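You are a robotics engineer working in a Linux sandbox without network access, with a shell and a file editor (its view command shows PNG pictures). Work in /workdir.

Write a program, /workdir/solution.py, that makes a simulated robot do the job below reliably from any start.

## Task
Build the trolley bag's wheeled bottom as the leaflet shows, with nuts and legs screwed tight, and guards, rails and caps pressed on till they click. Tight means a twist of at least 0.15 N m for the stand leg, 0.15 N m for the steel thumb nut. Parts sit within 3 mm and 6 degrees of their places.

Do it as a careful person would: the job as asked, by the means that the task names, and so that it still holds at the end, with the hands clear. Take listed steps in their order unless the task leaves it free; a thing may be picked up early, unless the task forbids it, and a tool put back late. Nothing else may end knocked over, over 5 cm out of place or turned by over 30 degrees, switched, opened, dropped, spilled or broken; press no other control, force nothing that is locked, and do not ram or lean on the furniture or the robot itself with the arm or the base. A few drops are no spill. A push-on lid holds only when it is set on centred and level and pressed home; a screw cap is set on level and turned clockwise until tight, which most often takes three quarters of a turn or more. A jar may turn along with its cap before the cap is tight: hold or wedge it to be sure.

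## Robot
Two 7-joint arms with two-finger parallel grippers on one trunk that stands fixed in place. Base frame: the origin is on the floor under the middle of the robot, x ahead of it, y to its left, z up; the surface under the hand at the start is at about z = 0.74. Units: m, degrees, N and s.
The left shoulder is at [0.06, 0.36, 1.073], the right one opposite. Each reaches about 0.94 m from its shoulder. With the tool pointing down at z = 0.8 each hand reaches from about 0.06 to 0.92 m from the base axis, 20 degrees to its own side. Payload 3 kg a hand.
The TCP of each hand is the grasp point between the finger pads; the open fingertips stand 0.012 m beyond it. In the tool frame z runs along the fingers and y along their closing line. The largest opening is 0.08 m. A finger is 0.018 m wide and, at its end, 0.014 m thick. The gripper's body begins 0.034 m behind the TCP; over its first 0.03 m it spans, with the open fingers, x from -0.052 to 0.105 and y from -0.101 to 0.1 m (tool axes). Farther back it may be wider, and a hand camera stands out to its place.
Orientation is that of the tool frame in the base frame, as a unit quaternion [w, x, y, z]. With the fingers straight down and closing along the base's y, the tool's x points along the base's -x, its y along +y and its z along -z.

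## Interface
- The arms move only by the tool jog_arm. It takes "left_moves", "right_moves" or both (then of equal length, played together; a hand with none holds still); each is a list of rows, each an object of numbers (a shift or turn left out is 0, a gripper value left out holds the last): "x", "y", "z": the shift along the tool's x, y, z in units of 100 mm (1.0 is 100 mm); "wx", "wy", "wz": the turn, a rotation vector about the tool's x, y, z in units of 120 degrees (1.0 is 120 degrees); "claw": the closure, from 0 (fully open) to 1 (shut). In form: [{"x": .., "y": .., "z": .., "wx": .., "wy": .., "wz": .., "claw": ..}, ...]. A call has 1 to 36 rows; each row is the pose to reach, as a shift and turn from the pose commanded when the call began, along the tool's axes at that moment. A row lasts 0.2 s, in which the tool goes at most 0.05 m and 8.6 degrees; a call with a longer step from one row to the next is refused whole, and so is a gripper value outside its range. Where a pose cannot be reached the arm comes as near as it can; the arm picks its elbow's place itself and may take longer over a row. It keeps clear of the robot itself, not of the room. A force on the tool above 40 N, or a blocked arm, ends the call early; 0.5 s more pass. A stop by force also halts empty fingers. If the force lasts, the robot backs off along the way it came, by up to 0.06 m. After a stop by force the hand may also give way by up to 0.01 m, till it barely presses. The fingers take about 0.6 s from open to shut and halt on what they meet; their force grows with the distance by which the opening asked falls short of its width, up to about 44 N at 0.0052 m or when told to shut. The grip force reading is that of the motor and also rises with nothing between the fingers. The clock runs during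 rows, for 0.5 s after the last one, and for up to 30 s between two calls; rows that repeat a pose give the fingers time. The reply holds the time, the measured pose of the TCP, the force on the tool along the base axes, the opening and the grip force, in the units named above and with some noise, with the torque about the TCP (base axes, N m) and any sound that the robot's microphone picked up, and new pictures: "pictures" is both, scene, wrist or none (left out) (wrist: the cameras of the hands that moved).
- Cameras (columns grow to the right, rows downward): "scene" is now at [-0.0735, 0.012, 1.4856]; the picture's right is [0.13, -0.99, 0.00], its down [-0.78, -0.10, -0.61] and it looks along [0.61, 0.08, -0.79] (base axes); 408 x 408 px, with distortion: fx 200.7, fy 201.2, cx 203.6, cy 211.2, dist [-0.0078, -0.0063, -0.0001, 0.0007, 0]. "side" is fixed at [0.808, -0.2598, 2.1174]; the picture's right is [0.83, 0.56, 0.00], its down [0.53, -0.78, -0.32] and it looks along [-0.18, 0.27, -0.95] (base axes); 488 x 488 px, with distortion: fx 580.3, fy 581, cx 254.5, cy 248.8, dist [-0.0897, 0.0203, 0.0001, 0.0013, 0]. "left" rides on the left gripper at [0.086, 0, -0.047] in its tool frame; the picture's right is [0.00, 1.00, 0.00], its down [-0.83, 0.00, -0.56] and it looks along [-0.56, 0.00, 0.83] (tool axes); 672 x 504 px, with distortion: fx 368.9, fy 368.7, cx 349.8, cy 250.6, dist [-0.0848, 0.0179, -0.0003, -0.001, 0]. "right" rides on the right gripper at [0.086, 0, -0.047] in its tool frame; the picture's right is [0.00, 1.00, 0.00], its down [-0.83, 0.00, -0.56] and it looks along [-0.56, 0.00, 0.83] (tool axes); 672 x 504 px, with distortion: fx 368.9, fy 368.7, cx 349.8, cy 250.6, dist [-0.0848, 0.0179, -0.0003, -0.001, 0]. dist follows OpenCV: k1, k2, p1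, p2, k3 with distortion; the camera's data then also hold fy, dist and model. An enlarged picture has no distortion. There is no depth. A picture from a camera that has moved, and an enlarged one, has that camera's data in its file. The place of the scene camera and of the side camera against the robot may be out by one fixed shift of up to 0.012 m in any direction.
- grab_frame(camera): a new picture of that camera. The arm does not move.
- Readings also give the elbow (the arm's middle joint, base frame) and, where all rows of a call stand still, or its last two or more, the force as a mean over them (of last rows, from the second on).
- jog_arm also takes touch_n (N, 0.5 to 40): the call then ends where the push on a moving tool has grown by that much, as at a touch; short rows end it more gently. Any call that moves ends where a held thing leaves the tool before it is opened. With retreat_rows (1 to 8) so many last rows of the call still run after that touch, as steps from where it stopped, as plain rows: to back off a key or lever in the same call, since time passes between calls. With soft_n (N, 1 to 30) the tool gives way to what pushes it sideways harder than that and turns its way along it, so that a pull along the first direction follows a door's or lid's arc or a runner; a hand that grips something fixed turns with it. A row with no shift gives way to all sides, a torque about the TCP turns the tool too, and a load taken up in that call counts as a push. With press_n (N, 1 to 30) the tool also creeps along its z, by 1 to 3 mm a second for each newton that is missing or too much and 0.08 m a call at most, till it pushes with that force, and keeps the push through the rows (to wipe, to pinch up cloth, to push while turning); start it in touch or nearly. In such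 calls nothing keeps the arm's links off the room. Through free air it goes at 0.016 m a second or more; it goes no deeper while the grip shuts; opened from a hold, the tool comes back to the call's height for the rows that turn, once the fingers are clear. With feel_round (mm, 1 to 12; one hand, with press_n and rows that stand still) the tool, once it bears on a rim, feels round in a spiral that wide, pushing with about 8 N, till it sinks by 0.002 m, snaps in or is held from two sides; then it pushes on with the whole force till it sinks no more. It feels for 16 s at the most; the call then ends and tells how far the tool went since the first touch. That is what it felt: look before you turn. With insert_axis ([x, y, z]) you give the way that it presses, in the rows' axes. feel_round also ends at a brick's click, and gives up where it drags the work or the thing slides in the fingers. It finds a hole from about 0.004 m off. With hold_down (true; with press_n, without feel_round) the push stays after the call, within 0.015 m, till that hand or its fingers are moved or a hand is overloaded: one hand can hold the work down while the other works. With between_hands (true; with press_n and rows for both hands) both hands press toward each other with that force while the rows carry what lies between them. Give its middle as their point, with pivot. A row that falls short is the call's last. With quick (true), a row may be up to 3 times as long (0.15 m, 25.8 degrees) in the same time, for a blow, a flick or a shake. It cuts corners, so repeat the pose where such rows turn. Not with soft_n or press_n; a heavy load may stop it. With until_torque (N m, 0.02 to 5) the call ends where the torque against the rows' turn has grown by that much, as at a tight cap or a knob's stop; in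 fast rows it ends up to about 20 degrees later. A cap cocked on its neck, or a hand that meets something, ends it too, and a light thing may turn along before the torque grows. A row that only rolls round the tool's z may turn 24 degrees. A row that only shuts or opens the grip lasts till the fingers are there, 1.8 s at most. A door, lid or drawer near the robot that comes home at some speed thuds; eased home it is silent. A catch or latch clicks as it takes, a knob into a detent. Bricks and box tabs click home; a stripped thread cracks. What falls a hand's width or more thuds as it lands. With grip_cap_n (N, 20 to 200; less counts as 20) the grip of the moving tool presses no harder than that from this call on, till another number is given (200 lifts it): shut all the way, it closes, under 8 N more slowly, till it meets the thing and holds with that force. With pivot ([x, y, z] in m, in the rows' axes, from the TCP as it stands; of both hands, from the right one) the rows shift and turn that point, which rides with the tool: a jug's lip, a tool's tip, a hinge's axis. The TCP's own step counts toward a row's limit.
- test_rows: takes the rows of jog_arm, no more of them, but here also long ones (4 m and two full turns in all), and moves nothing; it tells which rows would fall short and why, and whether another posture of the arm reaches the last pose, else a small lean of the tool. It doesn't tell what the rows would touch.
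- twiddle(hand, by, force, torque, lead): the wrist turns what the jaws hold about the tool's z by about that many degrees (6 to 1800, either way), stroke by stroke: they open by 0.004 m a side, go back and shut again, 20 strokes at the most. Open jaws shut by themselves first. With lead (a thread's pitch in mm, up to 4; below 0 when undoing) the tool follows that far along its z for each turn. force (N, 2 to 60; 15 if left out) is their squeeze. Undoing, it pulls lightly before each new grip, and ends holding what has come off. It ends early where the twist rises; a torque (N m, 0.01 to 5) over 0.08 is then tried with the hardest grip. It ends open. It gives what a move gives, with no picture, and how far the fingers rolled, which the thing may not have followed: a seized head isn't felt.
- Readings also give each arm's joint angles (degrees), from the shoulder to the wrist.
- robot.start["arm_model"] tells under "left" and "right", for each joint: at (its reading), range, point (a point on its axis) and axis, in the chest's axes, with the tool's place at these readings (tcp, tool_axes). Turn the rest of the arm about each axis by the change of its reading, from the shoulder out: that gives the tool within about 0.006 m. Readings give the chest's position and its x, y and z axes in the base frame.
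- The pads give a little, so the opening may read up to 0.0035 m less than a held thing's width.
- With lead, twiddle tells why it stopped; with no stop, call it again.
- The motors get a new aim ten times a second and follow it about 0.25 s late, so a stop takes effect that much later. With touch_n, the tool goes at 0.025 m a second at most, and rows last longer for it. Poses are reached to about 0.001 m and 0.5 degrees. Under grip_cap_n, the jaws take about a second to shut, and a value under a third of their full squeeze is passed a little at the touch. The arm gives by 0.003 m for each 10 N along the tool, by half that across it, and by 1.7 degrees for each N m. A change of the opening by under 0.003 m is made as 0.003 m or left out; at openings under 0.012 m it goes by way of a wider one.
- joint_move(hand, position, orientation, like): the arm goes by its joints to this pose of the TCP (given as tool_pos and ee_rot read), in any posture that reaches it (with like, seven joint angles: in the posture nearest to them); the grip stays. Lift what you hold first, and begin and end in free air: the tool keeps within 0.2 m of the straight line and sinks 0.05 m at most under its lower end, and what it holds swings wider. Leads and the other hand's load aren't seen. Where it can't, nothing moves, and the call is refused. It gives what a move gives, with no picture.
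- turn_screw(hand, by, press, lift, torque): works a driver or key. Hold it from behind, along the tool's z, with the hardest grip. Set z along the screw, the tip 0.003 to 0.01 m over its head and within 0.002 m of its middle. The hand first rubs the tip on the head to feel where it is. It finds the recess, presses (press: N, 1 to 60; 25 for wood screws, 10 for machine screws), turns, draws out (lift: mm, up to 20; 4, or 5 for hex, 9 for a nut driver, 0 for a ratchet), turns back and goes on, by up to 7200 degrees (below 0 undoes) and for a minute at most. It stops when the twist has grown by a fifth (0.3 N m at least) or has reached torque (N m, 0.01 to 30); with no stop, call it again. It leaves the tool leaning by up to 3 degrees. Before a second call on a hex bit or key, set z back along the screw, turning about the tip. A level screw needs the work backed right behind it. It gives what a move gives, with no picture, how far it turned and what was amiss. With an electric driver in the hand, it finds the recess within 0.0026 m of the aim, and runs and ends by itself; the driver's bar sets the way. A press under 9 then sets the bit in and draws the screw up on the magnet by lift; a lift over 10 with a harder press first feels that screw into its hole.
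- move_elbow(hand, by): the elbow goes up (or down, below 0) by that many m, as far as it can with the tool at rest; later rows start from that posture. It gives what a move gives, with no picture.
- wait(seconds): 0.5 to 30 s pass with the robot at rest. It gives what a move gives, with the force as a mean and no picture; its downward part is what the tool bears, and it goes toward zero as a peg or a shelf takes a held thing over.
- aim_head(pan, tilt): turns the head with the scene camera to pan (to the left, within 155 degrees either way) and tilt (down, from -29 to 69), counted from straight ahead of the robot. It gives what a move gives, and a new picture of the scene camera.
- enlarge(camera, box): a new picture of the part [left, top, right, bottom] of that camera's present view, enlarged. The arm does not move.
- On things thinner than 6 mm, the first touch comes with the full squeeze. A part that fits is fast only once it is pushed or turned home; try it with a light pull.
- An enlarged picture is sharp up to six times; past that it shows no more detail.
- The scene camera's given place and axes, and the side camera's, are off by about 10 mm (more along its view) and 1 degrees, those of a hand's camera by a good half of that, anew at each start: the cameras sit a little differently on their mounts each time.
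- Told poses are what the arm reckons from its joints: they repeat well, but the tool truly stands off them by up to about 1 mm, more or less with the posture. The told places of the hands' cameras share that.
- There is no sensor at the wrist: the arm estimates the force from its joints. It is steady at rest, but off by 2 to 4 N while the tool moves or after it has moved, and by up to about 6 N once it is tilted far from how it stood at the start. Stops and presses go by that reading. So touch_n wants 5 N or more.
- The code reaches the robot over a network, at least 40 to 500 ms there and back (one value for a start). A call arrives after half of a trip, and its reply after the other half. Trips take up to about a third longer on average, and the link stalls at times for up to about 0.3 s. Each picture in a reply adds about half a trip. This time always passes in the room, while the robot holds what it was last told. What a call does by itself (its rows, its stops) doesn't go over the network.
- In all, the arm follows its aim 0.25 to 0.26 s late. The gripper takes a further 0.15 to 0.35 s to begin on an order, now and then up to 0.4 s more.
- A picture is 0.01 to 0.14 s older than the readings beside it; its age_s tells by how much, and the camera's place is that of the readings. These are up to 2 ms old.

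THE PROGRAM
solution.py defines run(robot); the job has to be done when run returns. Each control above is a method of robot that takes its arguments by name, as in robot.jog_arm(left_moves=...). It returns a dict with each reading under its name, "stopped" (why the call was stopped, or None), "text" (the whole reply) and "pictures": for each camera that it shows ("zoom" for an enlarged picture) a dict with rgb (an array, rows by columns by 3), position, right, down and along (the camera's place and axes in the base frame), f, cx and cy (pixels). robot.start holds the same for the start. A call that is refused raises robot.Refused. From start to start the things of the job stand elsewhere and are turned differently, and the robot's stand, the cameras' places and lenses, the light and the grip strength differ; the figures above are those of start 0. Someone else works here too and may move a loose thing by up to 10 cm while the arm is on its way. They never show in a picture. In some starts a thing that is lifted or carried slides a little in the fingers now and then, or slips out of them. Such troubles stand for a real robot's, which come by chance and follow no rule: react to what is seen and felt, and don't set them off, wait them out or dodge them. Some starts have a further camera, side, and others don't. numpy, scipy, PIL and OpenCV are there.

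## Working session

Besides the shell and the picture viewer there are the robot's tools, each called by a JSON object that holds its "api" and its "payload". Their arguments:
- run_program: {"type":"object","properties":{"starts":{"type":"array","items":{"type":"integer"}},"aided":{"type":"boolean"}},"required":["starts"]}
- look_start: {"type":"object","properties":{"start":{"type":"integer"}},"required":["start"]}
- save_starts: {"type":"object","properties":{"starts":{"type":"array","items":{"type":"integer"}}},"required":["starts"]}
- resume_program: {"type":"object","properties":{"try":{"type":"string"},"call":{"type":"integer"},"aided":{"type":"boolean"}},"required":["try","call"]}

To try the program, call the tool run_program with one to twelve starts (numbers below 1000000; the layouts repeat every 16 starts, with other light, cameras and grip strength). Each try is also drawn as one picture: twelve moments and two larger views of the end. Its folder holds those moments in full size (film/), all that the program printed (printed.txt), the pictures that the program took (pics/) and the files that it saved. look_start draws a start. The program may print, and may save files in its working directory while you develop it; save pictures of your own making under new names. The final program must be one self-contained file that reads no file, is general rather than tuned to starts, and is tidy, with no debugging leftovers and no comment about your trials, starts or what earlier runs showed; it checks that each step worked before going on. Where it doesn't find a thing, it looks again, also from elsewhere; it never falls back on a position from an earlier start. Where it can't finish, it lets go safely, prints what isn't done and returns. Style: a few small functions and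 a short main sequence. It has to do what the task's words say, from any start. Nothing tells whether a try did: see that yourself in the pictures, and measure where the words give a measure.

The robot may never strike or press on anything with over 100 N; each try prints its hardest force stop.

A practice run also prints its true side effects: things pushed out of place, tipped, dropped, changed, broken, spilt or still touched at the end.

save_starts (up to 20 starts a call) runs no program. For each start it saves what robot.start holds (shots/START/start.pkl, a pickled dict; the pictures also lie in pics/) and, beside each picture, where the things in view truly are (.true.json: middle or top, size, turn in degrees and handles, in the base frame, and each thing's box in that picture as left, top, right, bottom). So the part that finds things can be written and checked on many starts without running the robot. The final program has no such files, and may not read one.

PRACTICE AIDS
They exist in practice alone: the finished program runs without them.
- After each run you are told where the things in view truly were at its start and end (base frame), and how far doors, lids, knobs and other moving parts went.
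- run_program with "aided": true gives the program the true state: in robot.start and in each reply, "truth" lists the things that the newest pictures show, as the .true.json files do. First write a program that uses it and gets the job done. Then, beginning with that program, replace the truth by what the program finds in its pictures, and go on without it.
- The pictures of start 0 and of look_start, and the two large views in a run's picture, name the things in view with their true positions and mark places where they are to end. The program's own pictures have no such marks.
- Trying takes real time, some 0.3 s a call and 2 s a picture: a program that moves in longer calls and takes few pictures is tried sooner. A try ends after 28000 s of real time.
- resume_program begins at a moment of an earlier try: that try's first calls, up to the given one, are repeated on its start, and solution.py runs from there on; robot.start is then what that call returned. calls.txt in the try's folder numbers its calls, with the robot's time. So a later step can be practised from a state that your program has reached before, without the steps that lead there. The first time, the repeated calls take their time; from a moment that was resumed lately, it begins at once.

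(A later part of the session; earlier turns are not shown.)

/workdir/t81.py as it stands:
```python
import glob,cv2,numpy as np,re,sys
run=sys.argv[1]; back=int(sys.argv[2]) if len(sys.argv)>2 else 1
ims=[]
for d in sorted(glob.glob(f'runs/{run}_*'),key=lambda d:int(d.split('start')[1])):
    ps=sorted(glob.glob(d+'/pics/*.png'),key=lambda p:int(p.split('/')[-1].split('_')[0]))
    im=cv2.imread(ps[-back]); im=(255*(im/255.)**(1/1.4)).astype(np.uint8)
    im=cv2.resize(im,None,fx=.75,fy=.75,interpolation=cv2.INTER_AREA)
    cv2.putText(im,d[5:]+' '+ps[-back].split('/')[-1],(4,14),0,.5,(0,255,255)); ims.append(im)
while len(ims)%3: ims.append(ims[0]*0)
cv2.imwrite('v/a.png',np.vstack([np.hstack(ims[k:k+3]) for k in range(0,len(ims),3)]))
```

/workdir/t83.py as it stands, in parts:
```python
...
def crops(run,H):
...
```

{"api": "run_program", "payload": {"starts": [166,182,148,120,124,126,133,128,131,127,138,145]}}

```text
start 166: the program ran to its end; ended at 3620 s after 2155 calls; force stops 0; side effects: none; picture: runs/047_start166/film.png
truly, at the start (base frame, m): wheel cradle middle [0.815, 0.508, 0.772], turned -90.0 degrees; trolley wheel middle [0.84, 0.332, 0.776], turned 2.0 degrees; red leg collar middle [0.567, 0.479, 0.752], turned 1.0 degrees; wheel cradle middle [0.885, 0.436, 0.772], turned -97.0 degrees; trolley wheel middle [0.75, 0.332, 0.776], turned 3.0 degrees; red leg collar middle [0.581, 0.583, 0.744], turned -133.0 degrees; kick plate middle [0.845, -0.135, 0.758], turned -90.0 degrees; teal grab handle middle [0.669, -0.135, 0.762], turned -90.0 degrees; steel thumb nut middle [0.85, -0.29, 0.752], turned -178.0 degrees; steel thumb nut middle [0.661, -0.318, 0.746], turned 98.0 degrees; steel thumb nut middle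 [0.572, -0.268, 0.754], turned 28.0 degrees; steel thumb nut middle [0.629, -0.255, 0.754], turned 90.0 degrees; red wheel guard middle [0.689, 0.531, 0.752], turned 22.0 degrees; red wheel guard middle [0.682, 0.42, 0.752], turned -90.0 degrees; stand leg middle [0.757, 0.427, 0.762], turned -72.0 degrees; stand leg middle [0.616, 0.342, 0.762], turned -55.0 degrees
truly, at the end (base frame, m): wheel cradle middle [0.766, 0.013, 0.792], turned -90.0 degrees; trolley wheel middle [0.766, 0.012, 0.802], turned 0.0 degrees; red leg collar middle [0.655, 0.229, 0.772], turned -14.0 degrees; wheel cradle middle [0.767, 0.228, 0.792], turned -90.0 degrees; trolley wheel middle [0.766, 0.228, 0.802], turned 0.0 degrees; red leg collar middle [0.654, 0.012, 0.772], turned 153.0 degrees; kick plate middle [0.792, 0.12, 0.77], turned 90.0 degrees; teal grab handle middle [0.672, 0.121, 0.782], turned -91.0 degrees; steel thumb nut middle [0.717, 0.013, 0.779], turned -174.0 degrees; steel thumb nut middle [0.817, 0.013, 0.779], turned 48.0 degrees; steel thumb nut middle [0.817, 0.229, 0.779], turned 111.0 degrees; steel thumb nut middle [0.717, 0.229, 0.779], turned 127.0 degrees; red wheel guard middle [0.767, 0.228, 0.814], turned 90.0 degrees; red wheel guard middle [0.766, 0.013, 0.814], turned -90.0 degrees; stand leg middle [0.654, 0.229, 0.803], turned -5.0 degrees; stand leg middle [0.654, 0.013, 0.803], turned -17.0 degrees
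Trying again: the part does not click home.
Trying again: the base does not slide into place.
Trying again: the guard has slipped in the fingers.

start 182: the program ran to its end; ended at 2468 s after 1425 calls; force stops 0; side effects: none; picture: runs/047_start182/film.png
truly, at the start (base frame, m): wheel cradle middle [0.815, 0.508, 0.772], turned -90.0 degrees; trolley wheel middle [0.84, 0.332, 0.776], turned 2.0 degrees; red leg collar middle [0.567, 0.479, 0.752], turned 1.0 degrees; wheel cradle middle [0.885, 0.436, 0.772], turned -97.0 degrees; trolley wheel middle [0.75, 0.332, 0.776], turned 3.0 degrees; red leg collar middle [0.581, 0.583, 0.744], turned -133.0 degrees; kick plate middle [0.845, -0.135, 0.758], turned -90.0 degrees; teal grab handle middle [0.669, -0.135, 0.762], turned -90.0 degrees; steel thumb nut middle [0.85, -0.291, 0.752], turned -178.0 degrees; steel thumb nut middle [0.661, -0.318, 0.746], turned 97.0 degrees; steel thumb nut middle [0.572, -0.268, 0.754], turned 28.0 degrees; steel thumb nut middle [0.629, -0.255, 0.754], turned 90.0 degrees; red wheel guard middle [0.689, 0.531, 0.752], turned 22.0 degrees; red wheel guard middle [0.682, 0.42, 0.752], turned -90.0 degrees; stand leg middle [0.757, 0.427, 0.762], turned -72.0 degrees; stand leg middle [0.616, 0.342, 0.762], turned -55.0 degrees
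truly, at the end (base frame, m): wheel cradle middle [0.763, 0.013, 0.792], turned -91.0 degrees; trolley wheel middle [0.763, 0.013, 0.802], turned 180.0 degrees; red leg collar middle [0.653, 0.229, 0.772], turned -13.0 degrees; wheel cradle middle [0.766, 0.229, 0.792], turned -90.0 degrees; trolley wheel middle [0.766, 0.23, 0.802], turned 0.0 degrees; red leg collar middle [0.65, 0.014, 0.772], turned 148.0 degrees; kick plate middle [0.79, 0.12, 0.77], turned 89.0 degrees; teal grab handle middle [0.67, 0.122, 0.782], turned -91.0 degrees; steel thumb nut middle [0.714, 0.013, 0.779], turned 172.0 degrees; steel thumb nut middle [0.716, 0.229, 0.779], turned -135.0 degrees; steel thumb nut middle [0.816, 0.228, 0.779], turned 98.0 degrees; steel thumb nut middle [0.814, 0.012, 0.779], turned 101.0 degrees; red wheel guard middle [0.766, 0.229, 0.814], turned 89.0 degrees; red wheel guard middle [0.763, 0.013, 0.814], turned -91.0 degrees; stand leg middle [0.651, 0.014, 0.803], turned -15.0 degrees; stand leg middle [0.653, 0.23, 0.803], turned 18.0 degrees

start 148: the program ran to its end; ended at 3071 s after 1580 calls; force stops 0; side effects: none; picture: runs/047_start148/film.png
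truly, at the start (base frame, m): wheel cradle middle [0.715, 0.308, 0.772], turned -90.0 degrees; trolley wheel middle [0.74, 0.132, 0.776], turned 8.0 degrees; red leg collar middle [0.492, 0.356, 0.749], turned -11.0 degrees; wheel cradle middle [0.715, 0.22, 0.772], turned -90.0 degrees; trolley wheel middle [0.65, 0.132, 0.776], turned 8.0 degrees; red leg collar middle [0.467, 0.271, 0.752], turned -117.0 degrees; kick plate middle [0.745, -0.335, 0.758], turned -90.0 degrees; teal grab handle middle [0.567, -0.358, 0.762], turned -113.0 degrees; steel thumb nut middle [0.723, -0.495, 0.75], turned 128.0 degrees; steel thumb nut middle [0.463, -0.485, 0.752], turned -108.0 degrees; steel thumb nut middle [0.604, -0.459, 0.754], turned 106.0 degrees; steel thumb nut middle [0.549, -0.509, 0.746], turned 137.0 degrees; red wheel guard middle [0.594, 0.309, 0.752], turned 28.0 degrees; red wheel guard middle [0.582, 0.22, 0.752], turned -90.0 degrees; stand leg middle [0.553, 0.092, 0.761], turned -77.0 degrees; stand leg middle [0.464, 0.17, 0.761], turned 79.0 degrees
truly, at the end (base frame, m): wheel cradle middle [0.668, 0.028, 0.792], turned -91.0 degrees; trolley wheel middle [0.668, 0.028, 0.802], turned -1.0 degrees; red leg collar middle [0.556, 0.029, 0.772], turned 47.0 degrees; wheel cradle middle [0.668, -0.188, 0.792], turned -91.0 degrees; trolley wheel middle [0.667, -0.186, 0.802], turned -1.0 degrees; red leg collar middle [0.555, -0.186, 0.772], turned -132.0 degrees; kick plate middle [0.694, -0.079, 0.77], turned -90.0 degrees; teal grab handle middle [0.573, -0.079, 0.782], turned -90.0 degrees; steel thumb nut middle [0.718, -0.188, 0.779], turned 105.0 degrees; steel thumb nut middle [0.618, -0.187, 0.779], turned -148.0 degrees; steel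 thumb nut middle [0.719, 0.028, 0.779], turned 120.0 degrees; steel thumb nut middle [0.619, 0.029, 0.779], turned -130.0 degrees; red wheel guard middle [0.668, -0.188, 0.814], turned 89.0 degrees; red wheel guard middle [0.668, 0.028, 0.814], turned -90.0 degrees; stand leg middle [0.556, 0.029, 0.803], turned 161.0 degrees; stand leg middle [0.555, -0.187, 0.803], turned -144.0 degrees

start 120: the program ran to its end; ended at 2543 s after 1545 calls; force stops 0; side effects: none; picture: runs/047_start120/film.png
truly, at the start (base frame, m): wheel cradle middle [0.753, 0.502, 0.772], turned 136.0 degrees; trolley wheel middle [0.74, 0.282, 0.776], turned 7.0 degrees; red leg collar middle [0.509, 0.363, 0.752], turned -105.0 degrees; wheel cradle middle [0.715, 0.37, 0.772], turned -90.0 degrees; trolley wheel middle [0.65, 0.282, 0.776], turned 7.0 degrees; red leg collar middle [0.52, 0.533, 0.744], turned -147.0 degrees; kick plate middle [0.745, -0.185, 0.758], turned -90.0 degrees; teal grab handle middle [0.569, -0.185, 0.762], turned -90.0 degrees; steel thumb nut middle [0.719, -0.359, 0.746], turned -140.0 degrees; steel thumb nut middle [0.475, -0.279, 0.754], turned -117.0 degrees; steel thumb nut middle [0.651, -0.36, 0.746], turned 16.0 degrees; steel thumb nut middle [0.729, -0.296, 0.754], turned 94.0 degrees; red wheel guard middle [0.582, 0.458, 0.752], turned -90.0 degrees; red wheel guard middle [0.582, 0.37, 0.752], turned -90.0 degrees; stand leg middle [0.553, 0.307, 0.762], turned -59.0 degrees; stand leg middle [0.485, 0.292, 0.762], turned -70.0 degrees
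truly, at the end (base frame, m): wheel cradle middle [0.671, -0.047, 0.792], turned 87.0 degrees; trolley wheel middle [0.67, -0.047, 0.802], turned -3.0 degrees; red leg collar middle [0.559, -0.042, 0.772], turned -134.0 degrees; wheel cradle middle [0.68, 0.169, 0.792], turned -93.0 degrees; trolley wheel middle [0.681, 0.168, 0.802], turned 177.0 degrees; kick plate middle [0.701, 0.06, 0.77], turned -92.0 degrees; teal grab handle middle [0.581, 0.065, 0.782], turned -93.0 degrees; steel thumb nut middle [0.631, 0.171, 0.779], turned 147.0 degrees; steel thumb nut middle [0.73, 0.167, 0.779], turned -62.0 degrees; steel thumb nut middle [0.721, -0.049, 0.779], turned 100.0 degrees; steel thumb nut middle [0.621, -0.045, 0.779], turned 106.0 degrees; red wheel guard middle [0.671, -0.047, 0.814], turned -93.0 degrees; red wheel guard middle [0.68, 0.169, 0.814], turned -93.0 degrees; stand leg middle [0.568, 0.174, 0.803], turned 116.0 degrees; stand leg middle [0.558, -0.042, 0.803], turned 74.0 degrees; skid rail middle [0.719, 0.059, 0.779], turned -93.0 degrees
Trying again: the rail has slipped in the fingers.
Trying again: the left arm was stopped on its way.

start 124: the program ran to its end; ended at 2970 s after 1628 calls; force stops 0; side effects: none; picture: runs/047_start124/film.png
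truly, at the start (base frame, m): wheel cradle middle [0.743, 0.442, 0.772], turned -36.0 degrees; trolley wheel middle [0.74, 0.232, 0.776], turned 4.0 degrees; red leg collar middle [0.46, 0.448, 0.75], turned -88.0 degrees; wheel cradle middle [0.715, 0.32, 0.772], turned -90.0 degrees; trolley wheel middle [0.65, 0.232, 0.776], turned 4.0 degrees; red leg collar middle [0.493, 0.32, 0.752], turned -90.0 degrees; kick plate middle [0.745, -0.235, 0.758], turned -90.0 degrees; teal grab handle middle [0.569, -0.235, 0.762], turned -90.0 degrees; steel thumb nut middle [0.47, -0.412, 0.746], turned 12.0 degrees; steel thumb nut middle [0.639, -0.423, 0.746], turned -3.0 degrees; steel thumb nut middle [0.574, -0.417, 0.746], turned -9.0 degrees; steel thumb nut middle [0.738, -0.419, 0.746], turned 63.0 degrees; red wheel guard middle [0.582, 0.408, 0.752], turned -90.0 degrees; red wheel guard middle [0.582, 0.32, 0.752], turned -90.0 degrees; stand leg middle [0.579, 0.25, 0.762], turned -58.0 degrees; stand leg middle [0.475, 0.27, 0.762], turned 141.0 degrees
truly, at the end (base frame, m): wheel cradle middle [0.667, -0.089, 0.792], turned -90.0 degrees; trolley wheel middle [0.667, 0.127, 0.802], turned 0.0 degrees; red leg collar middle [0.555, -0.088, 0.772], turned -68.0 degrees; wheel cradle middle [0.667, 0.128, 0.792], turned -90.0 degrees; trolley wheel middle [0.667, -0.089, 0.802], turned 0.0 degrees; red leg collar middle [0.555, 0.127, 0.772], turned -130.0 degrees; kick plate middle [0.693, 0.02, 0.77], turned -90.0 degrees; teal grab handle middle [0.573, 0.02, 0.782], turned -90.0 degrees; steel thumb nut middle [0.717, 0.128, 0.779], turned 52.0 degrees; steel thumb nut middle [0.718, -0.088, 0.779], turned 6.0 degrees; steel thumb nut middle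 [0.617, 0.128, 0.779], turned 67.0 degrees; steel thumb nut middle [0.618, -0.088, 0.779], turned 117.0 degrees; red wheel guard middle [0.667, 0.128, 0.814], turned -90.0 degrees; red wheel guard middle [0.667, -0.089, 0.814], turned -90.0 degrees; stand leg middle [0.554, 0.128, 0.803], turned 166.0 degrees; stand leg middle [0.555, -0.088, 0.803], turned -171.0 degrees

start 126: the program ran to its end; ended at 2821 s after 1513 calls; force stops 0; side effects: none; picture: runs/047_start126/film.png
truly, at the start (base frame, m): wheel cradle middle [0.702, 0.334, 0.771], turned -47.0 degrees; trolley wheel middle [0.64, 0.132, 0.776], turned 6.0 degrees; red leg collar middle [0.358, 0.284, 0.751], turned 117.0 degrees; wheel cradle middle [0.615, 0.22, 0.772], turned -90.0 degrees; trolley wheel middle [0.55, 0.132, 0.776], turned 6.0 degrees; red leg collar middle [0.393, 0.22, 0.752], turned -90.0 degrees; kick plate middle [0.645, -0.335, 0.758], turned -90.0 degrees; teal grab handle middle [0.427, -0.369, 0.762], turned -133.0 degrees; steel thumb nut middle [0.615, -0.505, 0.746], turned -92.0 degrees; steel thumb nut middle [0.663, -0.468, 0.754], turned 147.0 degrees; steel thumb nut middle [0.497, -0.49, 0.752], turned -113.0 degrees; steel thumb nut middle [0.379, -0.459, 0.754], turned 157.0 degrees; red wheel guard middle [0.449, 0.335, 0.752], turned -136.0 degrees; red wheel guard middle [0.482, 0.22, 0.752], turned -90.0 degrees; stand leg middle [0.381, 0.106, 0.762], turned 170.0 degrees; stand leg middle [0.372, 0.373, 0.754], turned 7.0 degrees
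truly, at the end (base frame, m): wheel cradle middle [0.571, -0.188, 0.792], turned -89.0 degrees; trolley wheel middle [0.566, 0.027, 0.802], turned -179.0 degrees; red leg collar middle [0.457, -0.19, 0.772], turned 74.0 degrees; wheel cradle middle [0.565, 0.028, 0.792], turned -89.0 degrees; trolley wheel middle [0.57, -0.188, 0.802], turned 2.0 degrees; red leg collar middle [0.453, 0.026, 0.772], turned -105.0 degrees; kick plate middle [0.594, -0.079, 0.77], turned -89.0 degrees; teal grab handle middle [0.473, -0.081, 0.782], turned -89.0 degrees; steel thumb nut middle [0.516, 0.027, 0.779], turned 13.0 degrees; steel thumb nut middle [0.62, -0.187, 0.779], turned 169.0 degrees; steel thumb nut middle [0.52, -0.189, 0.779], turned -173.0 degrees; steel thumb nut middle [0.616, 0.029, 0.779], turned -171.0 degrees; red wheel guard middle [0.571, -0.188, 0.814], turned -89.0 degrees; red wheel guard middle [0.566, 0.028, 0.814], turned -89.0 degrees; stand leg middle [0.453, 0.026, 0.803], turned 117.0 degrees; stand leg middle [0.457, -0.19, 0.803], turned 66.0 degrees

start 133: the program ran to its end; ended at 2831 s after 1684 calls; force stops 0; side effects: none; picture: runs/047_start133/film.png
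truly, at the start (base frame, m): wheel cradle middle [0.731, 0.535, 0.772], turned -100.0 degrees; trolley wheel middle [0.69, 0.332, 0.776], turned 3.0 degrees; red leg collar middle [0.402, 0.514, 0.749], turned -21.0 degrees; wheel cradle middle [0.721, 0.429, 0.772], turned -93.0 degrees; trolley wheel middle [0.6, 0.332, 0.776], turned 3.0 degrees; red leg collar middle [0.407, 0.399, 0.751], turned 54.0 degrees; kick plate middle [0.695, -0.135, 0.758], turned -90.0 degrees; teal grab handle middle [0.519, -0.135, 0.762], turned -90.0 degrees; steel thumb nut middle [0.549, -0.319, 0.746], turned -107.0 degrees; steel thumb nut middle [0.588, -0.262, 0.754], turned -160.0 degrees; steel thumb nut middle [0.448, -0.211, 0.754], turned 56.0 degrees; steel thumb nut middle [0.49, -0.32, 0.746], turned 96.0 degrees; red wheel guard middle [0.532, 0.508, 0.752], turned -90.0 degrees; red wheel guard middle [0.532, 0.42, 0.752], turned -90.0 degrees; stand leg middle [0.609, 0.443, 0.762], turned 121.0 degrees; stand leg middle [0.43, 0.33, 0.762], turned 172.0 degrees
truly, at the end (base frame, m): wheel cradle middle [0.616, 0.009, 0.792], turned -94.0 degrees; trolley wheel middle [0.616, 0.009, 0.802], turned 177.0 degrees; red leg collar middle [0.504, 0.016, 0.772], turned -56.0 degrees; wheel cradle middle [0.631, 0.224, 0.792], turned -93.0 degrees; trolley wheel middle [0.631, 0.224, 0.802], turned 177.0 degrees; red leg collar middle [0.518, 0.231, 0.772], turned 34.0 degrees; kick plate middle [0.648, 0.114, 0.77], turned -94.0 degrees; teal grab handle middle [0.529, 0.122, 0.782], turned -94.0 degrees; steel thumb nut middle [0.58, 0.228, 0.779], turned -151.0 degrees; steel thumb nut middle [0.666, 0.006, 0.779], turned -171.0 degrees; steel thumb nut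 middle [0.566, 0.012, 0.779], turned 32.0 degrees; steel thumb nut middle [0.68, 0.221, 0.779], turned -178.0 degrees; red wheel guard middle [0.616, 0.009, 0.814], turned -94.0 degrees; red wheel guard middle [0.631, 0.224, 0.814], turned -94.0 degrees; stand leg middle [0.503, 0.016, 0.803], turned 22.0 degrees; stand leg middle [0.517, 0.232, 0.803], turned 32.0 degrees

start 128: the program ran to its end; ended at 2661 s after 1559 calls; force stops 0; side effects: none; picture: runs/047_start128/film.png
truly, at the start (base frame, m): wheel cradle middle [0.665, 0.508, 0.772], turned -90.0 degrees; trolley wheel middle [0.69, 0.332, 0.776], turned 11.0 degrees; red leg collar middle [0.439, 0.572, 0.744], turned -5.0 degrees; wheel cradle middle [0.665, 0.42, 0.772], turned -90.0 degrees; trolley wheel middle [0.6, 0.332, 0.776], turned 11.0 degrees; red leg collar middle [0.415, 0.386, 0.752], turned -107.0 degrees; kick plate middle [0.695, -0.135, 0.758], turned -90.0 degrees; teal grab handle middle [0.519, -0.135, 0.762], turned -90.0 degrees; steel thumb nut middle [0.712, -0.265, 0.754], turned -11.0 degrees; steel thumb nut middle [0.426, -0.203, 0.754], turned -157.0 degrees; steel thumb nut middle [0.508, -0.315, 0.746], turned -44.0 degrees; steel thumb nut middle [0.424, -0.248, 0.754], turned -40.0 degrees; red wheel guard middle [0.532, 0.508, 0.752], turned -90.0 degrees; red wheel guard middle [0.532, 0.42, 0.752], turned -90.0 degrees; stand leg middle [0.521, 0.306, 0.762], turned -109.0 degrees; stand leg middle [0.447, 0.332, 0.774], turned 90.0 degrees
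truly, at the end (base frame, m): wheel cradle middle [0.596, 0.016, 0.792], turned -96.0 degrees; trolley wheel middle [0.619, 0.231, 0.802], turned 174.0 degrees; red leg collar middle [0.507, 0.242, 0.772], turned -131.0 degrees; wheel cradle middle [0.618, 0.231, 0.792], turned -96.0 degrees; trolley wheel middle [0.597, 0.016, 0.802], turned 174.0 degrees; red leg collar middle [0.483, 0.028, 0.772], turned -126.0 degrees; kick plate middle [0.632, 0.12, 0.77], turned -96.0 degrees; teal grab handle middle [0.513, 0.134, 0.782], turned -96.0 degrees; steel thumb nut middle [0.668, 0.226, 0.779], turned 63.0 degrees; steel thumb nut middle [0.546, 0.021, 0.779], turned -179.0 degrees; steel thumb nut middle [0.569, 0.236, 0.779], turned -101.0 degrees; steel thumb nut middle [0.646, 0.011, 0.779], turned -70.0 degrees; red wheel guard middle [0.618, 0.231, 0.814], turned -96.0 degrees; red wheel guard middle [0.596, 0.016, 0.814], turned -96.0 degrees; stand leg middle [0.506, 0.243, 0.803], turned 41.0 degrees; stand leg middle [0.484, 0.028, 0.803], turned 125.0 degrees
Trying again: the leg is not where it was seen.

start 131: the program ran to its end; ended at 3120 s after 1962 calls; force stops 1, the hardest at 40 N; side effects: none; picture: runs/047_start131/film.png
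truly, at the start (base frame, m): wheel cradle middle [0.688, 0.45, 0.772], turned -6.0 degrees; trolley wheel middle [0.74, 0.232, 0.776], turned 2.0 degrees; red leg collar middle [0.479, 0.485, 0.744], turned 162.0 degrees; wheel cradle middle [0.805, 0.339, 0.77], turned -26.0 degrees; trolley wheel middle [0.65, 0.232, 0.776], turned 2.0 degrees; red leg collar middle [0.476, 0.349, 0.752], turned -58.0 degrees; kick plate middle [0.745, -0.235, 0.758], turned -90.0 degrees; teal grab handle middle [0.569, -0.235, 0.762], turned -90.0 degrees; steel thumb nut middle [0.476, -0.402, 0.746], turned 44.0 degrees; steel thumb nut middle [0.702, -0.346, 0.754], turned -142.0 degrees; steel thumb nut middle [0.472, -0.305, 0.754], turned -74.0 degrees; steel thumb nut middle [0.555, -0.367, 0.754], turned -39.0 degrees; red wheel guard middle [0.582, 0.408, 0.752], turned -90.0 degrees; red wheel guard middle [0.588, 0.329, 0.752], turned 92.0 degrees; stand leg middle [0.677, 0.302, 0.762], turned 52.0 degrees; stand leg middle [0.472, 0.289, 0.762], turned 87.0 degrees
truly, at the end (base frame, m): wheel cradle middle [0.665, -0.089, 0.792], turned -91.0 degrees; trolley wheel middle [0.667, 0.127, 0.802], turned -1.0 degrees; red leg collar middle [0.554, -0.089, 0.772], turned 101.0 degrees; wheel cradle middle [0.668, 0.126, 0.792], turned -91.0 degrees; trolley wheel middle [0.664, -0.089, 0.802], turned -1.0 degrees; red leg collar middle [0.556, 0.128, 0.772], turned -31.0 degrees; kick plate middle [0.693, 0.019, 0.77], turned -90.0 degrees; teal grab handle middle [0.573, 0.019, 0.782], turned -91.0 degrees; steel thumb nut middle [0.618, 0.127, 0.779], turned -21.0 degrees; steel thumb nut middle [0.616, -0.089, 0.779], turned -97.0 degrees; steel thumb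 nut middle [0.718, 0.126, 0.779], turned 20.0 degrees; steel thumb nut middle [0.716, -0.09, 0.779], turned -38.0 degrees; red wheel guard middle [0.665, -0.089, 0.814], turned -91.0 degrees; red wheel guard middle [0.668, 0.126, 0.814], turned 89.0 degrees; stand leg middle [0.555, 0.128, 0.803], turned 74.0 degrees; stand leg middle [0.553, -0.088, 0.803], turned 50.0 degrees
Trying again: the nut is not where it was seen.
Trying again: the nut is not where it was seen.

start 127: the program ran to its end; ended at 2322 s after 1410 calls; force stops 0; side effects: none; picture: runs/047_start127/film.png
truly, at the start (base frame, m): wheel cradle middle [0.777, 0.425, 0.772], turned 130.0 degrees; trolley wheel middle [0.74, 0.232, 0.776], turned 7.0 degrees; red leg collar middle [0.477, 0.426, 0.752], turned -106.0 degrees; wheel cradle middle [0.715, 0.32, 0.772], turned -90.0 degrees; trolley wheel middle [0.65, 0.232, 0.776], turned 7.0 degrees; red leg collar middle [0.455, 0.361, 0.75], turned -146.0 degrees; kick plate middle [0.745, -0.235, 0.758], turned -90.0 degrees; teal grab handle middle [0.569, -0.235, 0.762], turned -90.0 degrees; steel thumb nut middle [0.739, -0.392, 0.751], turned -64.0 degrees; steel thumb nut middle [0.526, -0.41, 0.746], turned 12.0 degrees; steel thumb nut middle [0.478, -0.419, 0.746], turned -97.0 degrees; steel thumb nut middle [0.526, -0.311, 0.754], turned 89.0 degrees; red wheel guard middle [0.563, 0.4, 0.752], turned 108.0 degrees; red wheel guard middle [0.582, 0.32, 0.752], turned -90.0 degrees; stand leg middle [0.565, 0.232, 0.774], turned 90.0 degrees; stand leg middle [0.497, 0.232, 0.774], turned 90.0 degrees
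truly, at the end (base frame, m): wheel cradle middle [0.662, -0.093, 0.792], turned 85.0 degrees; trolley wheel middle [0.661, -0.093, 0.802], turned -5.0 degrees; red leg collar middle [0.55, -0.084, 0.772], turned -154.0 degrees; wheel cradle middle [0.68, 0.122, 0.792], turned -95.0 degrees; trolley wheel middle [0.68, 0.121, 0.802], turned -5.0 degrees; red leg collar middle [0.567, 0.132, 0.772], turned 163.0 degrees; kick plate middle [0.696, 0.012, 0.77], turned -95.0 degrees; teal grab handle middle [0.577, 0.023, 0.782], turned -95.0 degrees; steel thumb nut middle [0.612, -0.089, 0.779], turned -101.0 degrees; steel thumb nut middle [0.712, -0.097, 0.779], turned 1.0 degrees; steel thumb nut middle [0.63, 0.126, 0.779], turned -42.0 degrees; steel thumb nut middle [0.73, 0.118, 0.779], turned 170.0 degrees; red wheel guard middle [0.68, 0.122, 0.814], turned 85.0 degrees; red wheel guard middle [0.662, -0.093, 0.814], turned -95.0 degrees; stand leg middle [0.549, -0.084, 0.803], turned 131.0 degrees; stand leg middle [0.568, 0.132, 0.803], turned 126.0 degrees
Trying again: the fingers have missed the part.

start 138: the program ran to its end; ended at 2420 s after 1632 calls; force stops 0; side effects: none; picture: runs/047_start138/film.png
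truly, at the start (base frame, m): wheel cradle middle [0.677, 0.455, 0.771], turned 82.0 degrees; trolley wheel middle [0.64, 0.232, 0.776], turned 7.0 degrees; red leg collar middle [0.393, 0.408, 0.752], turned -90.0 degrees; wheel cradle middle [0.615, 0.32, 0.772], turned -90.0 degrees; trolley wheel middle [0.55, 0.232, 0.776], turned 7.0 degrees; red leg collar middle [0.393, 0.32, 0.752], turned -90.0 degrees; kick plate middle [0.645, -0.235, 0.758], turned -90.0 degrees; teal grab handle middle [0.469, -0.235, 0.762], turned -90.0 degrees; steel thumb nut middle [0.518, -0.416, 0.746], turned -174.0 degrees; steel thumb nut middle [0.42, -0.35, 0.754], turned -87.0 degrees; steel thumb nut middle [0.382, -0.394, 0.75], turned 103.0 degrees; steel thumb nut middle [0.675, -0.391, 0.751], turned -165.0 degrees; red wheel guard middle [0.482, 0.408, 0.752], turned -90.0 degrees; red wheel guard middle [0.482, 0.32, 0.752], turned -90.0 degrees; stand leg middle [0.465, 0.232, 0.774], turned 90.0 degrees; stand leg middle [0.406, 0.267, 0.761], turned 52.0 degrees
truly, at the end (base frame, m): wheel cradle middle [0.565, -0.084, 0.792], turned 86.0 degrees; trolley wheel middle [0.565, -0.085, 0.802], turned 176.0 degrees; red leg collar middle [0.468, 0.139, 0.772], turned -141.0 degrees; wheel cradle middle [0.58, 0.132, 0.792], turned -94.0 degrees; trolley wheel middle [0.579, 0.132, 0.802], turned -4.0 degrees; red leg collar middle [0.453, -0.076, 0.772], turned -92.0 degrees; kick plate middle [0.598, 0.021, 0.77], turned -94.0 degrees; teal grab handle middle [0.478, 0.029, 0.782], turned -93.0 degrees; steel thumb nut middle [0.53, 0.135, 0.779], turned -102.0 degrees; steel thumb nut middle [0.63, 0.128, 0.779], turned -70.0 degrees; steel thumb nut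 middle [0.615, -0.088, 0.779], turned 174.0 degrees; steel thumb nut middle [0.515, -0.081, 0.779], turned 144.0 degrees; red wheel guard middle [0.565, -0.084, 0.814], turned -94.0 degrees; red wheel guard middle [0.58, 0.132, 0.814], turned -94.0 degrees; stand leg middle [0.453, -0.076, 0.803], turned 137.0 degrees; stand leg middle [0.467, 0.139, 0.803], turned 122.0 degrees
Trying again: the cradle is not where it was seen.
Trying again: the right arm was stopped on its way.

start 145: the program ran to its end; ended at 2370 s after 1528 calls; force stops 0; side effects: none; picture: runs/047_start145/film.png
truly, at the start (base frame, m): wheel cradle middle [0.732, 0.34, 0.772], turned -84.0 degrees; trolley wheel middle [0.74, 0.132, 0.776], turned 4.0 degrees; red leg collar middle [0.475, 0.348, 0.751], turned -12.0 degrees; wheel cradle middle [0.725, 0.23, 0.772], turned -179.0 degrees; trolley wheel middle [0.65, 0.132, 0.776], turned 4.0 degrees; red leg collar middle [0.487, 0.252, 0.752], turned 84.0 degrees; kick plate middle [0.745, -0.335, 0.758], turned -90.0 degrees; teal grab handle middle [0.564, -0.307, 0.762], turned 81.0 degrees; steel thumb nut middle [0.634, -0.475, 0.754], turned 58.0 degrees; steel thumb nut middle [0.477, -0.515, 0.746], turned -140.0 degrees; steel thumb nut middle [0.562, -0.45, 0.754], turned -70.0 degrees; steel thumb nut middle [0.507, -0.428, 0.754], turned -115.0 degrees; red wheel guard middle [0.55, 0.339, 0.752], turned 94.0 degrees; red wheel guard middle [0.615, 0.242, 0.752], turned -55.0 degrees; stand leg middle [0.567, 0.117, 0.762], turned -102.0 degrees; stand leg middle [0.497, 0.132, 0.774], turned 90.0 degrees
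truly, at the end (base frame, m): wheel cradle middle [0.656, -0.2, 0.792], turned -98.0 degrees; trolley wheel middle [0.656, -0.2, 0.802], turned 172.0 degrees; red leg collar middle [0.574, 0.029, 0.772], turned 23.0 degrees; wheel cradle middle [0.686, 0.013, 0.792], turned -98.0 degrees; trolley wheel middle [0.685, 0.013, 0.802], turned -8.0 degrees; red leg collar middle [0.544, -0.185, 0.772], turned 48.0 degrees; kick plate middle [0.695, -0.097, 0.77], turned -98.0 degrees; teal grab handle middle [0.577, -0.081, 0.782], turned 82.0 degrees; steel thumb nut middle [0.735, 0.006, 0.779], turned 65.0 degrees; steel thumb nut middle [0.705, -0.207, 0.779], turned -84.0 degrees; steel thumb nut middle [0.636, 0.02, 0.779], turned -64.0 degrees; steel thumb nut middle [0.606, -0.194, 0.779], turned -105.0 degrees; red wheel guard middle [0.656, -0.2, 0.814], turned 82.0 degrees; red wheel guard middle [0.686, 0.013, 0.814], turned -98.0 degrees; stand leg middle [0.574, 0.029, 0.803], turned 80.0 degrees; stand leg middle [0.544, -0.185, 0.803], turned 124.0 degrees
```

```bash
cd /workdir && cmp solution.py final_047.py && echo same && wc -l solution.py && python3 t81.py 047 1; ls -la v/a.png
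```

```text
same
1951 solution.py
-rw-r--r-- 1 agent agent 2930238 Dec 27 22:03 v/a.png
```

View /workdir/v/a.png

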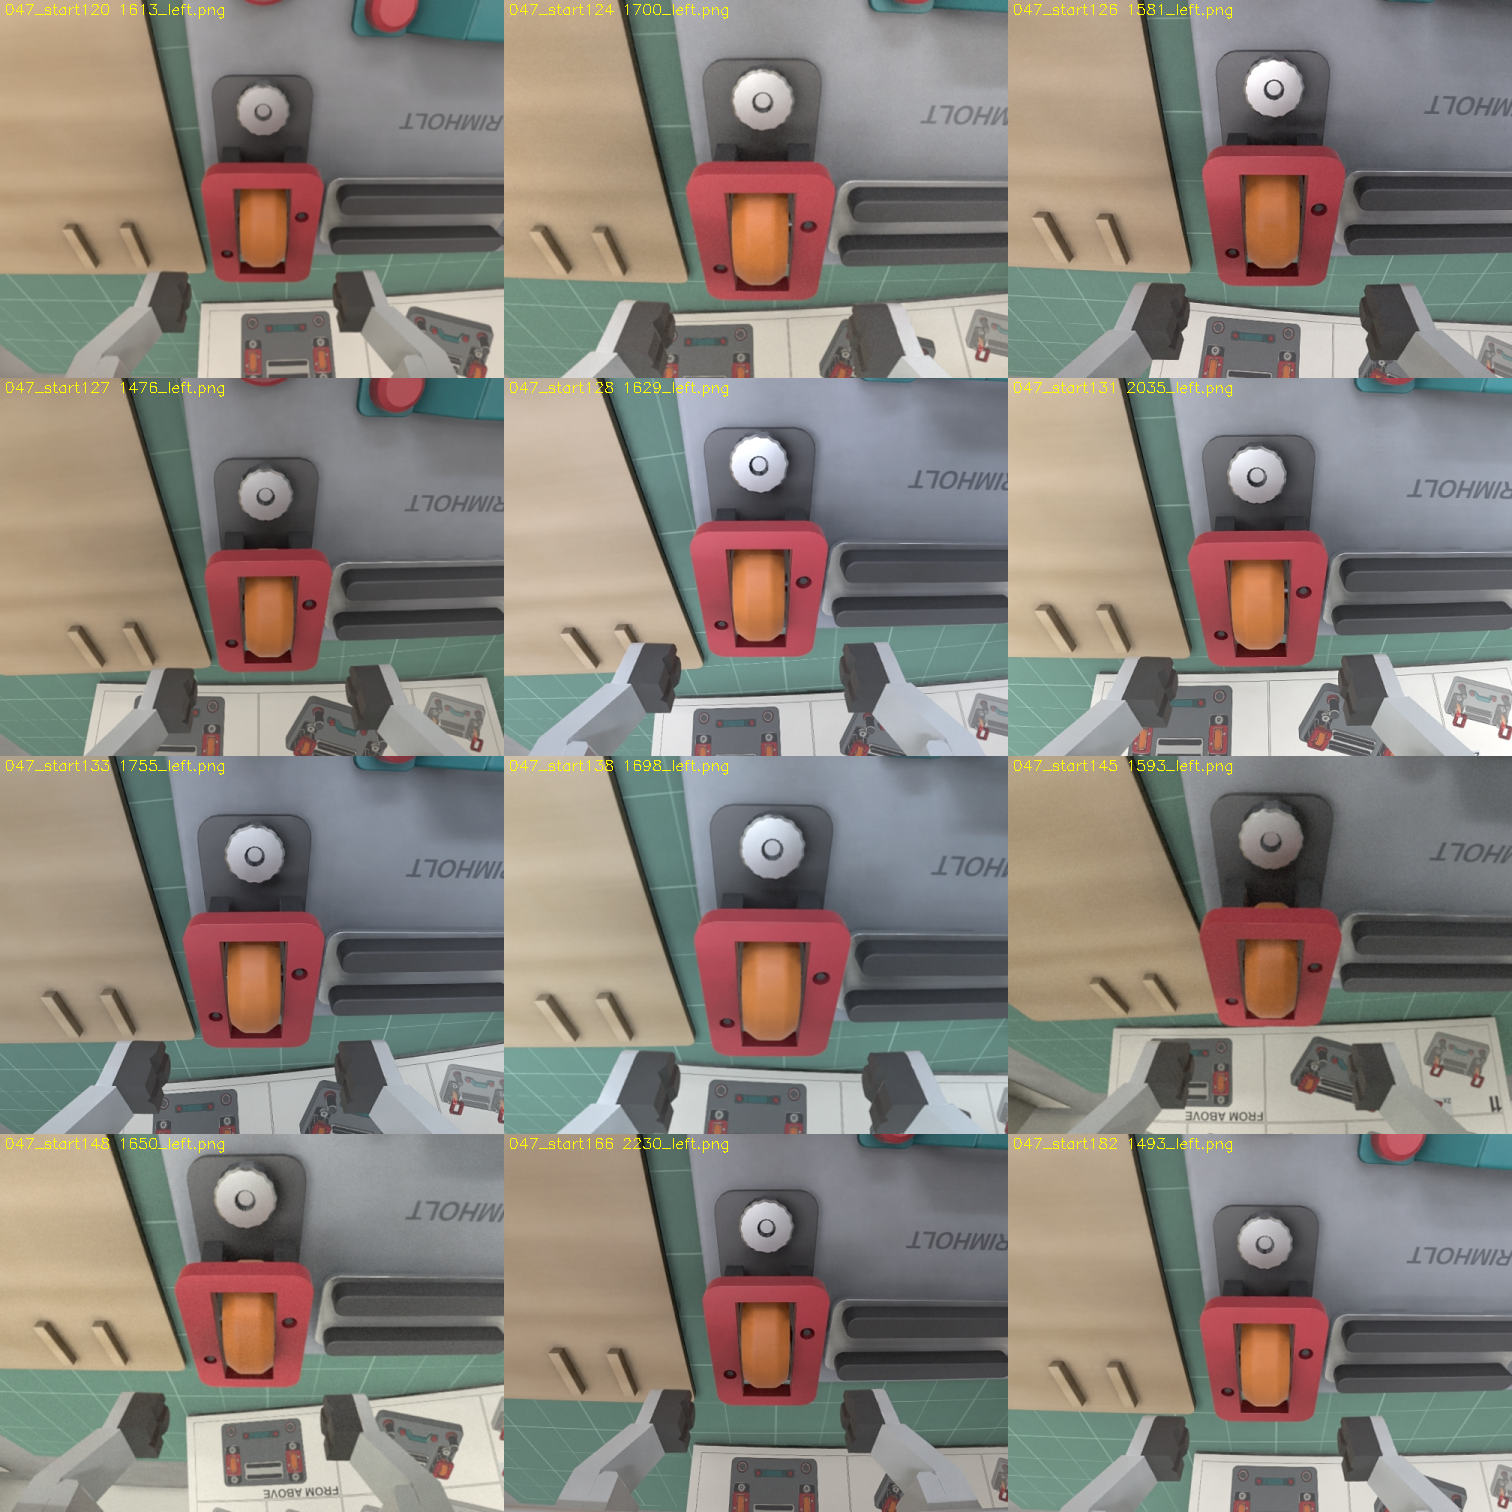

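```bash
cd /workdir && python3 -c "from t83 import crops; crops('047',{166:(.672,.121,-91),182:(.67,.122,-91),148:(.573,-.079,-90),120:(.581,.065,-93),124:(.573,.02,-90),126:(.473,-.081,-89),133:(.529,.122,-94),128:(.513,.134,-96),131:(.573,.019,-91),127:(.577,.023,-95),138:(.478,.029,-93),145:(.577,-.081,82)})"; ls -la v/a.png
```

```text
-rw-r--r-- 1 agent agent 1325651 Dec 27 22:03 v/a.png
```

View /workdir/v/a.png

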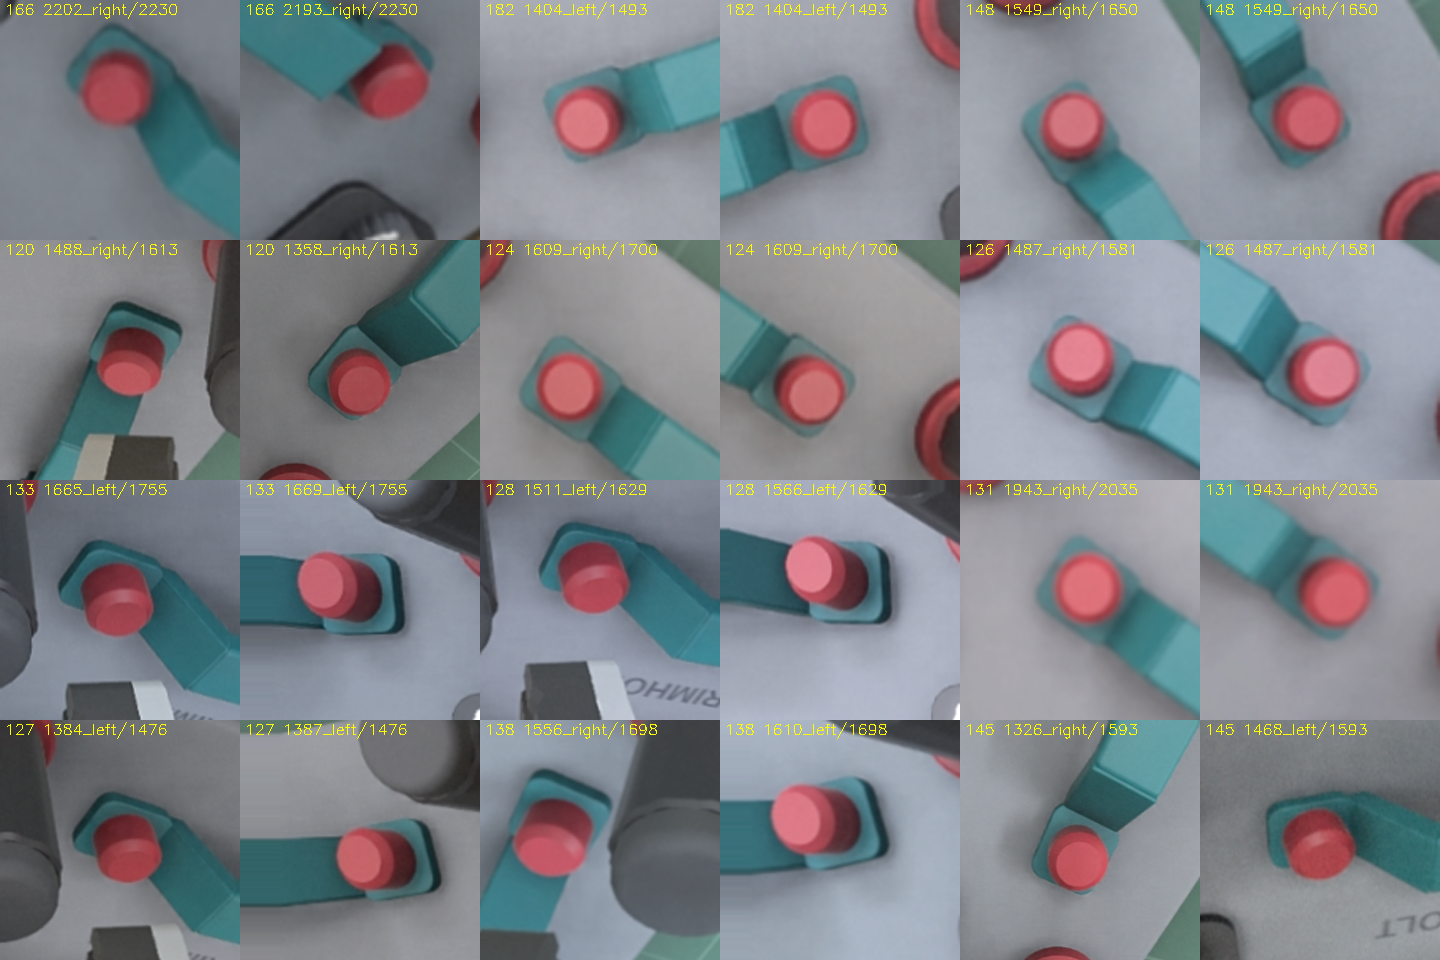

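```bash
cd /workdir && python3 -m py_compile solution.py && echo compiled; grep -nE "open\(|pickle|truth|imwrite|DEV|TODO|start [0-9]+|debug" solution.py | head; grep -nE "^(import|from) " solution.py; tail -45 solution.py
```

```text
compiled
7:from contextlib import suppress
8:from copy import copy
9:from dataclasses import dataclass, replace
10:from functools import cached_property, lru_cache
11:from itertools import product
13:import cv2
14:import numpy as np
15:from numpy.lib.stride_tricks import sliding_window_view
16:from numpy.linalg import inv, norm
17:from scipy.optimize import least_squares
18:from scipy.spatial import ConvexHull
19:from scipy.spatial.transform import Rotation
    if not bench.follow_base(arm.look()):
        raise Trouble("the base has moved")
    try:
        close_on(arm, bench.base @ grip, 45)
        arm.go(shift(z=arm.pose[2, 3] - (target @ grip)[2, 3]) @ target @ grip, step=4 * MM, touch_n=15)
        bench.put_base(arm.pose @ inv(grip))
    finally:
        release(arm, 45)
    find_base_again(arm, bench)
    if not arrived():
        raise Trouble("the base does not slide into place")


def persist(step, *arguments):
    """Carries out a step, and begins it again where it fails."""
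    for attempt in range(ATTEMPTS):
        try:
            return step(*arguments, attempt)
        except Trouble as trouble:
            print(f"Trying again: {trouble}.")
    raise Trouble("a step keeps failing")


def build(arms, bench, todo):
    """Mounts the parts in the leaflet's order. For the screwing, the base is drawn within reach if need be."""
    while todo:
        kind = todo[0].kind
        if kind.name == "nut" and bench.missing(kind) == 4:
            persist(slide_base, arms, bench, within_reach(arms, bench))
        if kind.name == "wheel" and bench.missing(kind) == 2:
            persist(slide_base, arms, bench, bench.home)
        persist(mount, arms, bench, todo[0])
        todo.pop(0)


def run(robot):
    arms = [Arm(robot, "right"), Arm(robot, "left")]
    arms[0].other, arms[1].other = arms[::-1]
    todo = leaflet()
    try:
        build(arms, get_ready(arms), todo)
    except Trouble as trouble:
        print(f"Stopped, as {trouble}. Not done: {', '.join(seat.kind.name for seat in todo)}.")
    for arm in arms:
        arm.park()
```

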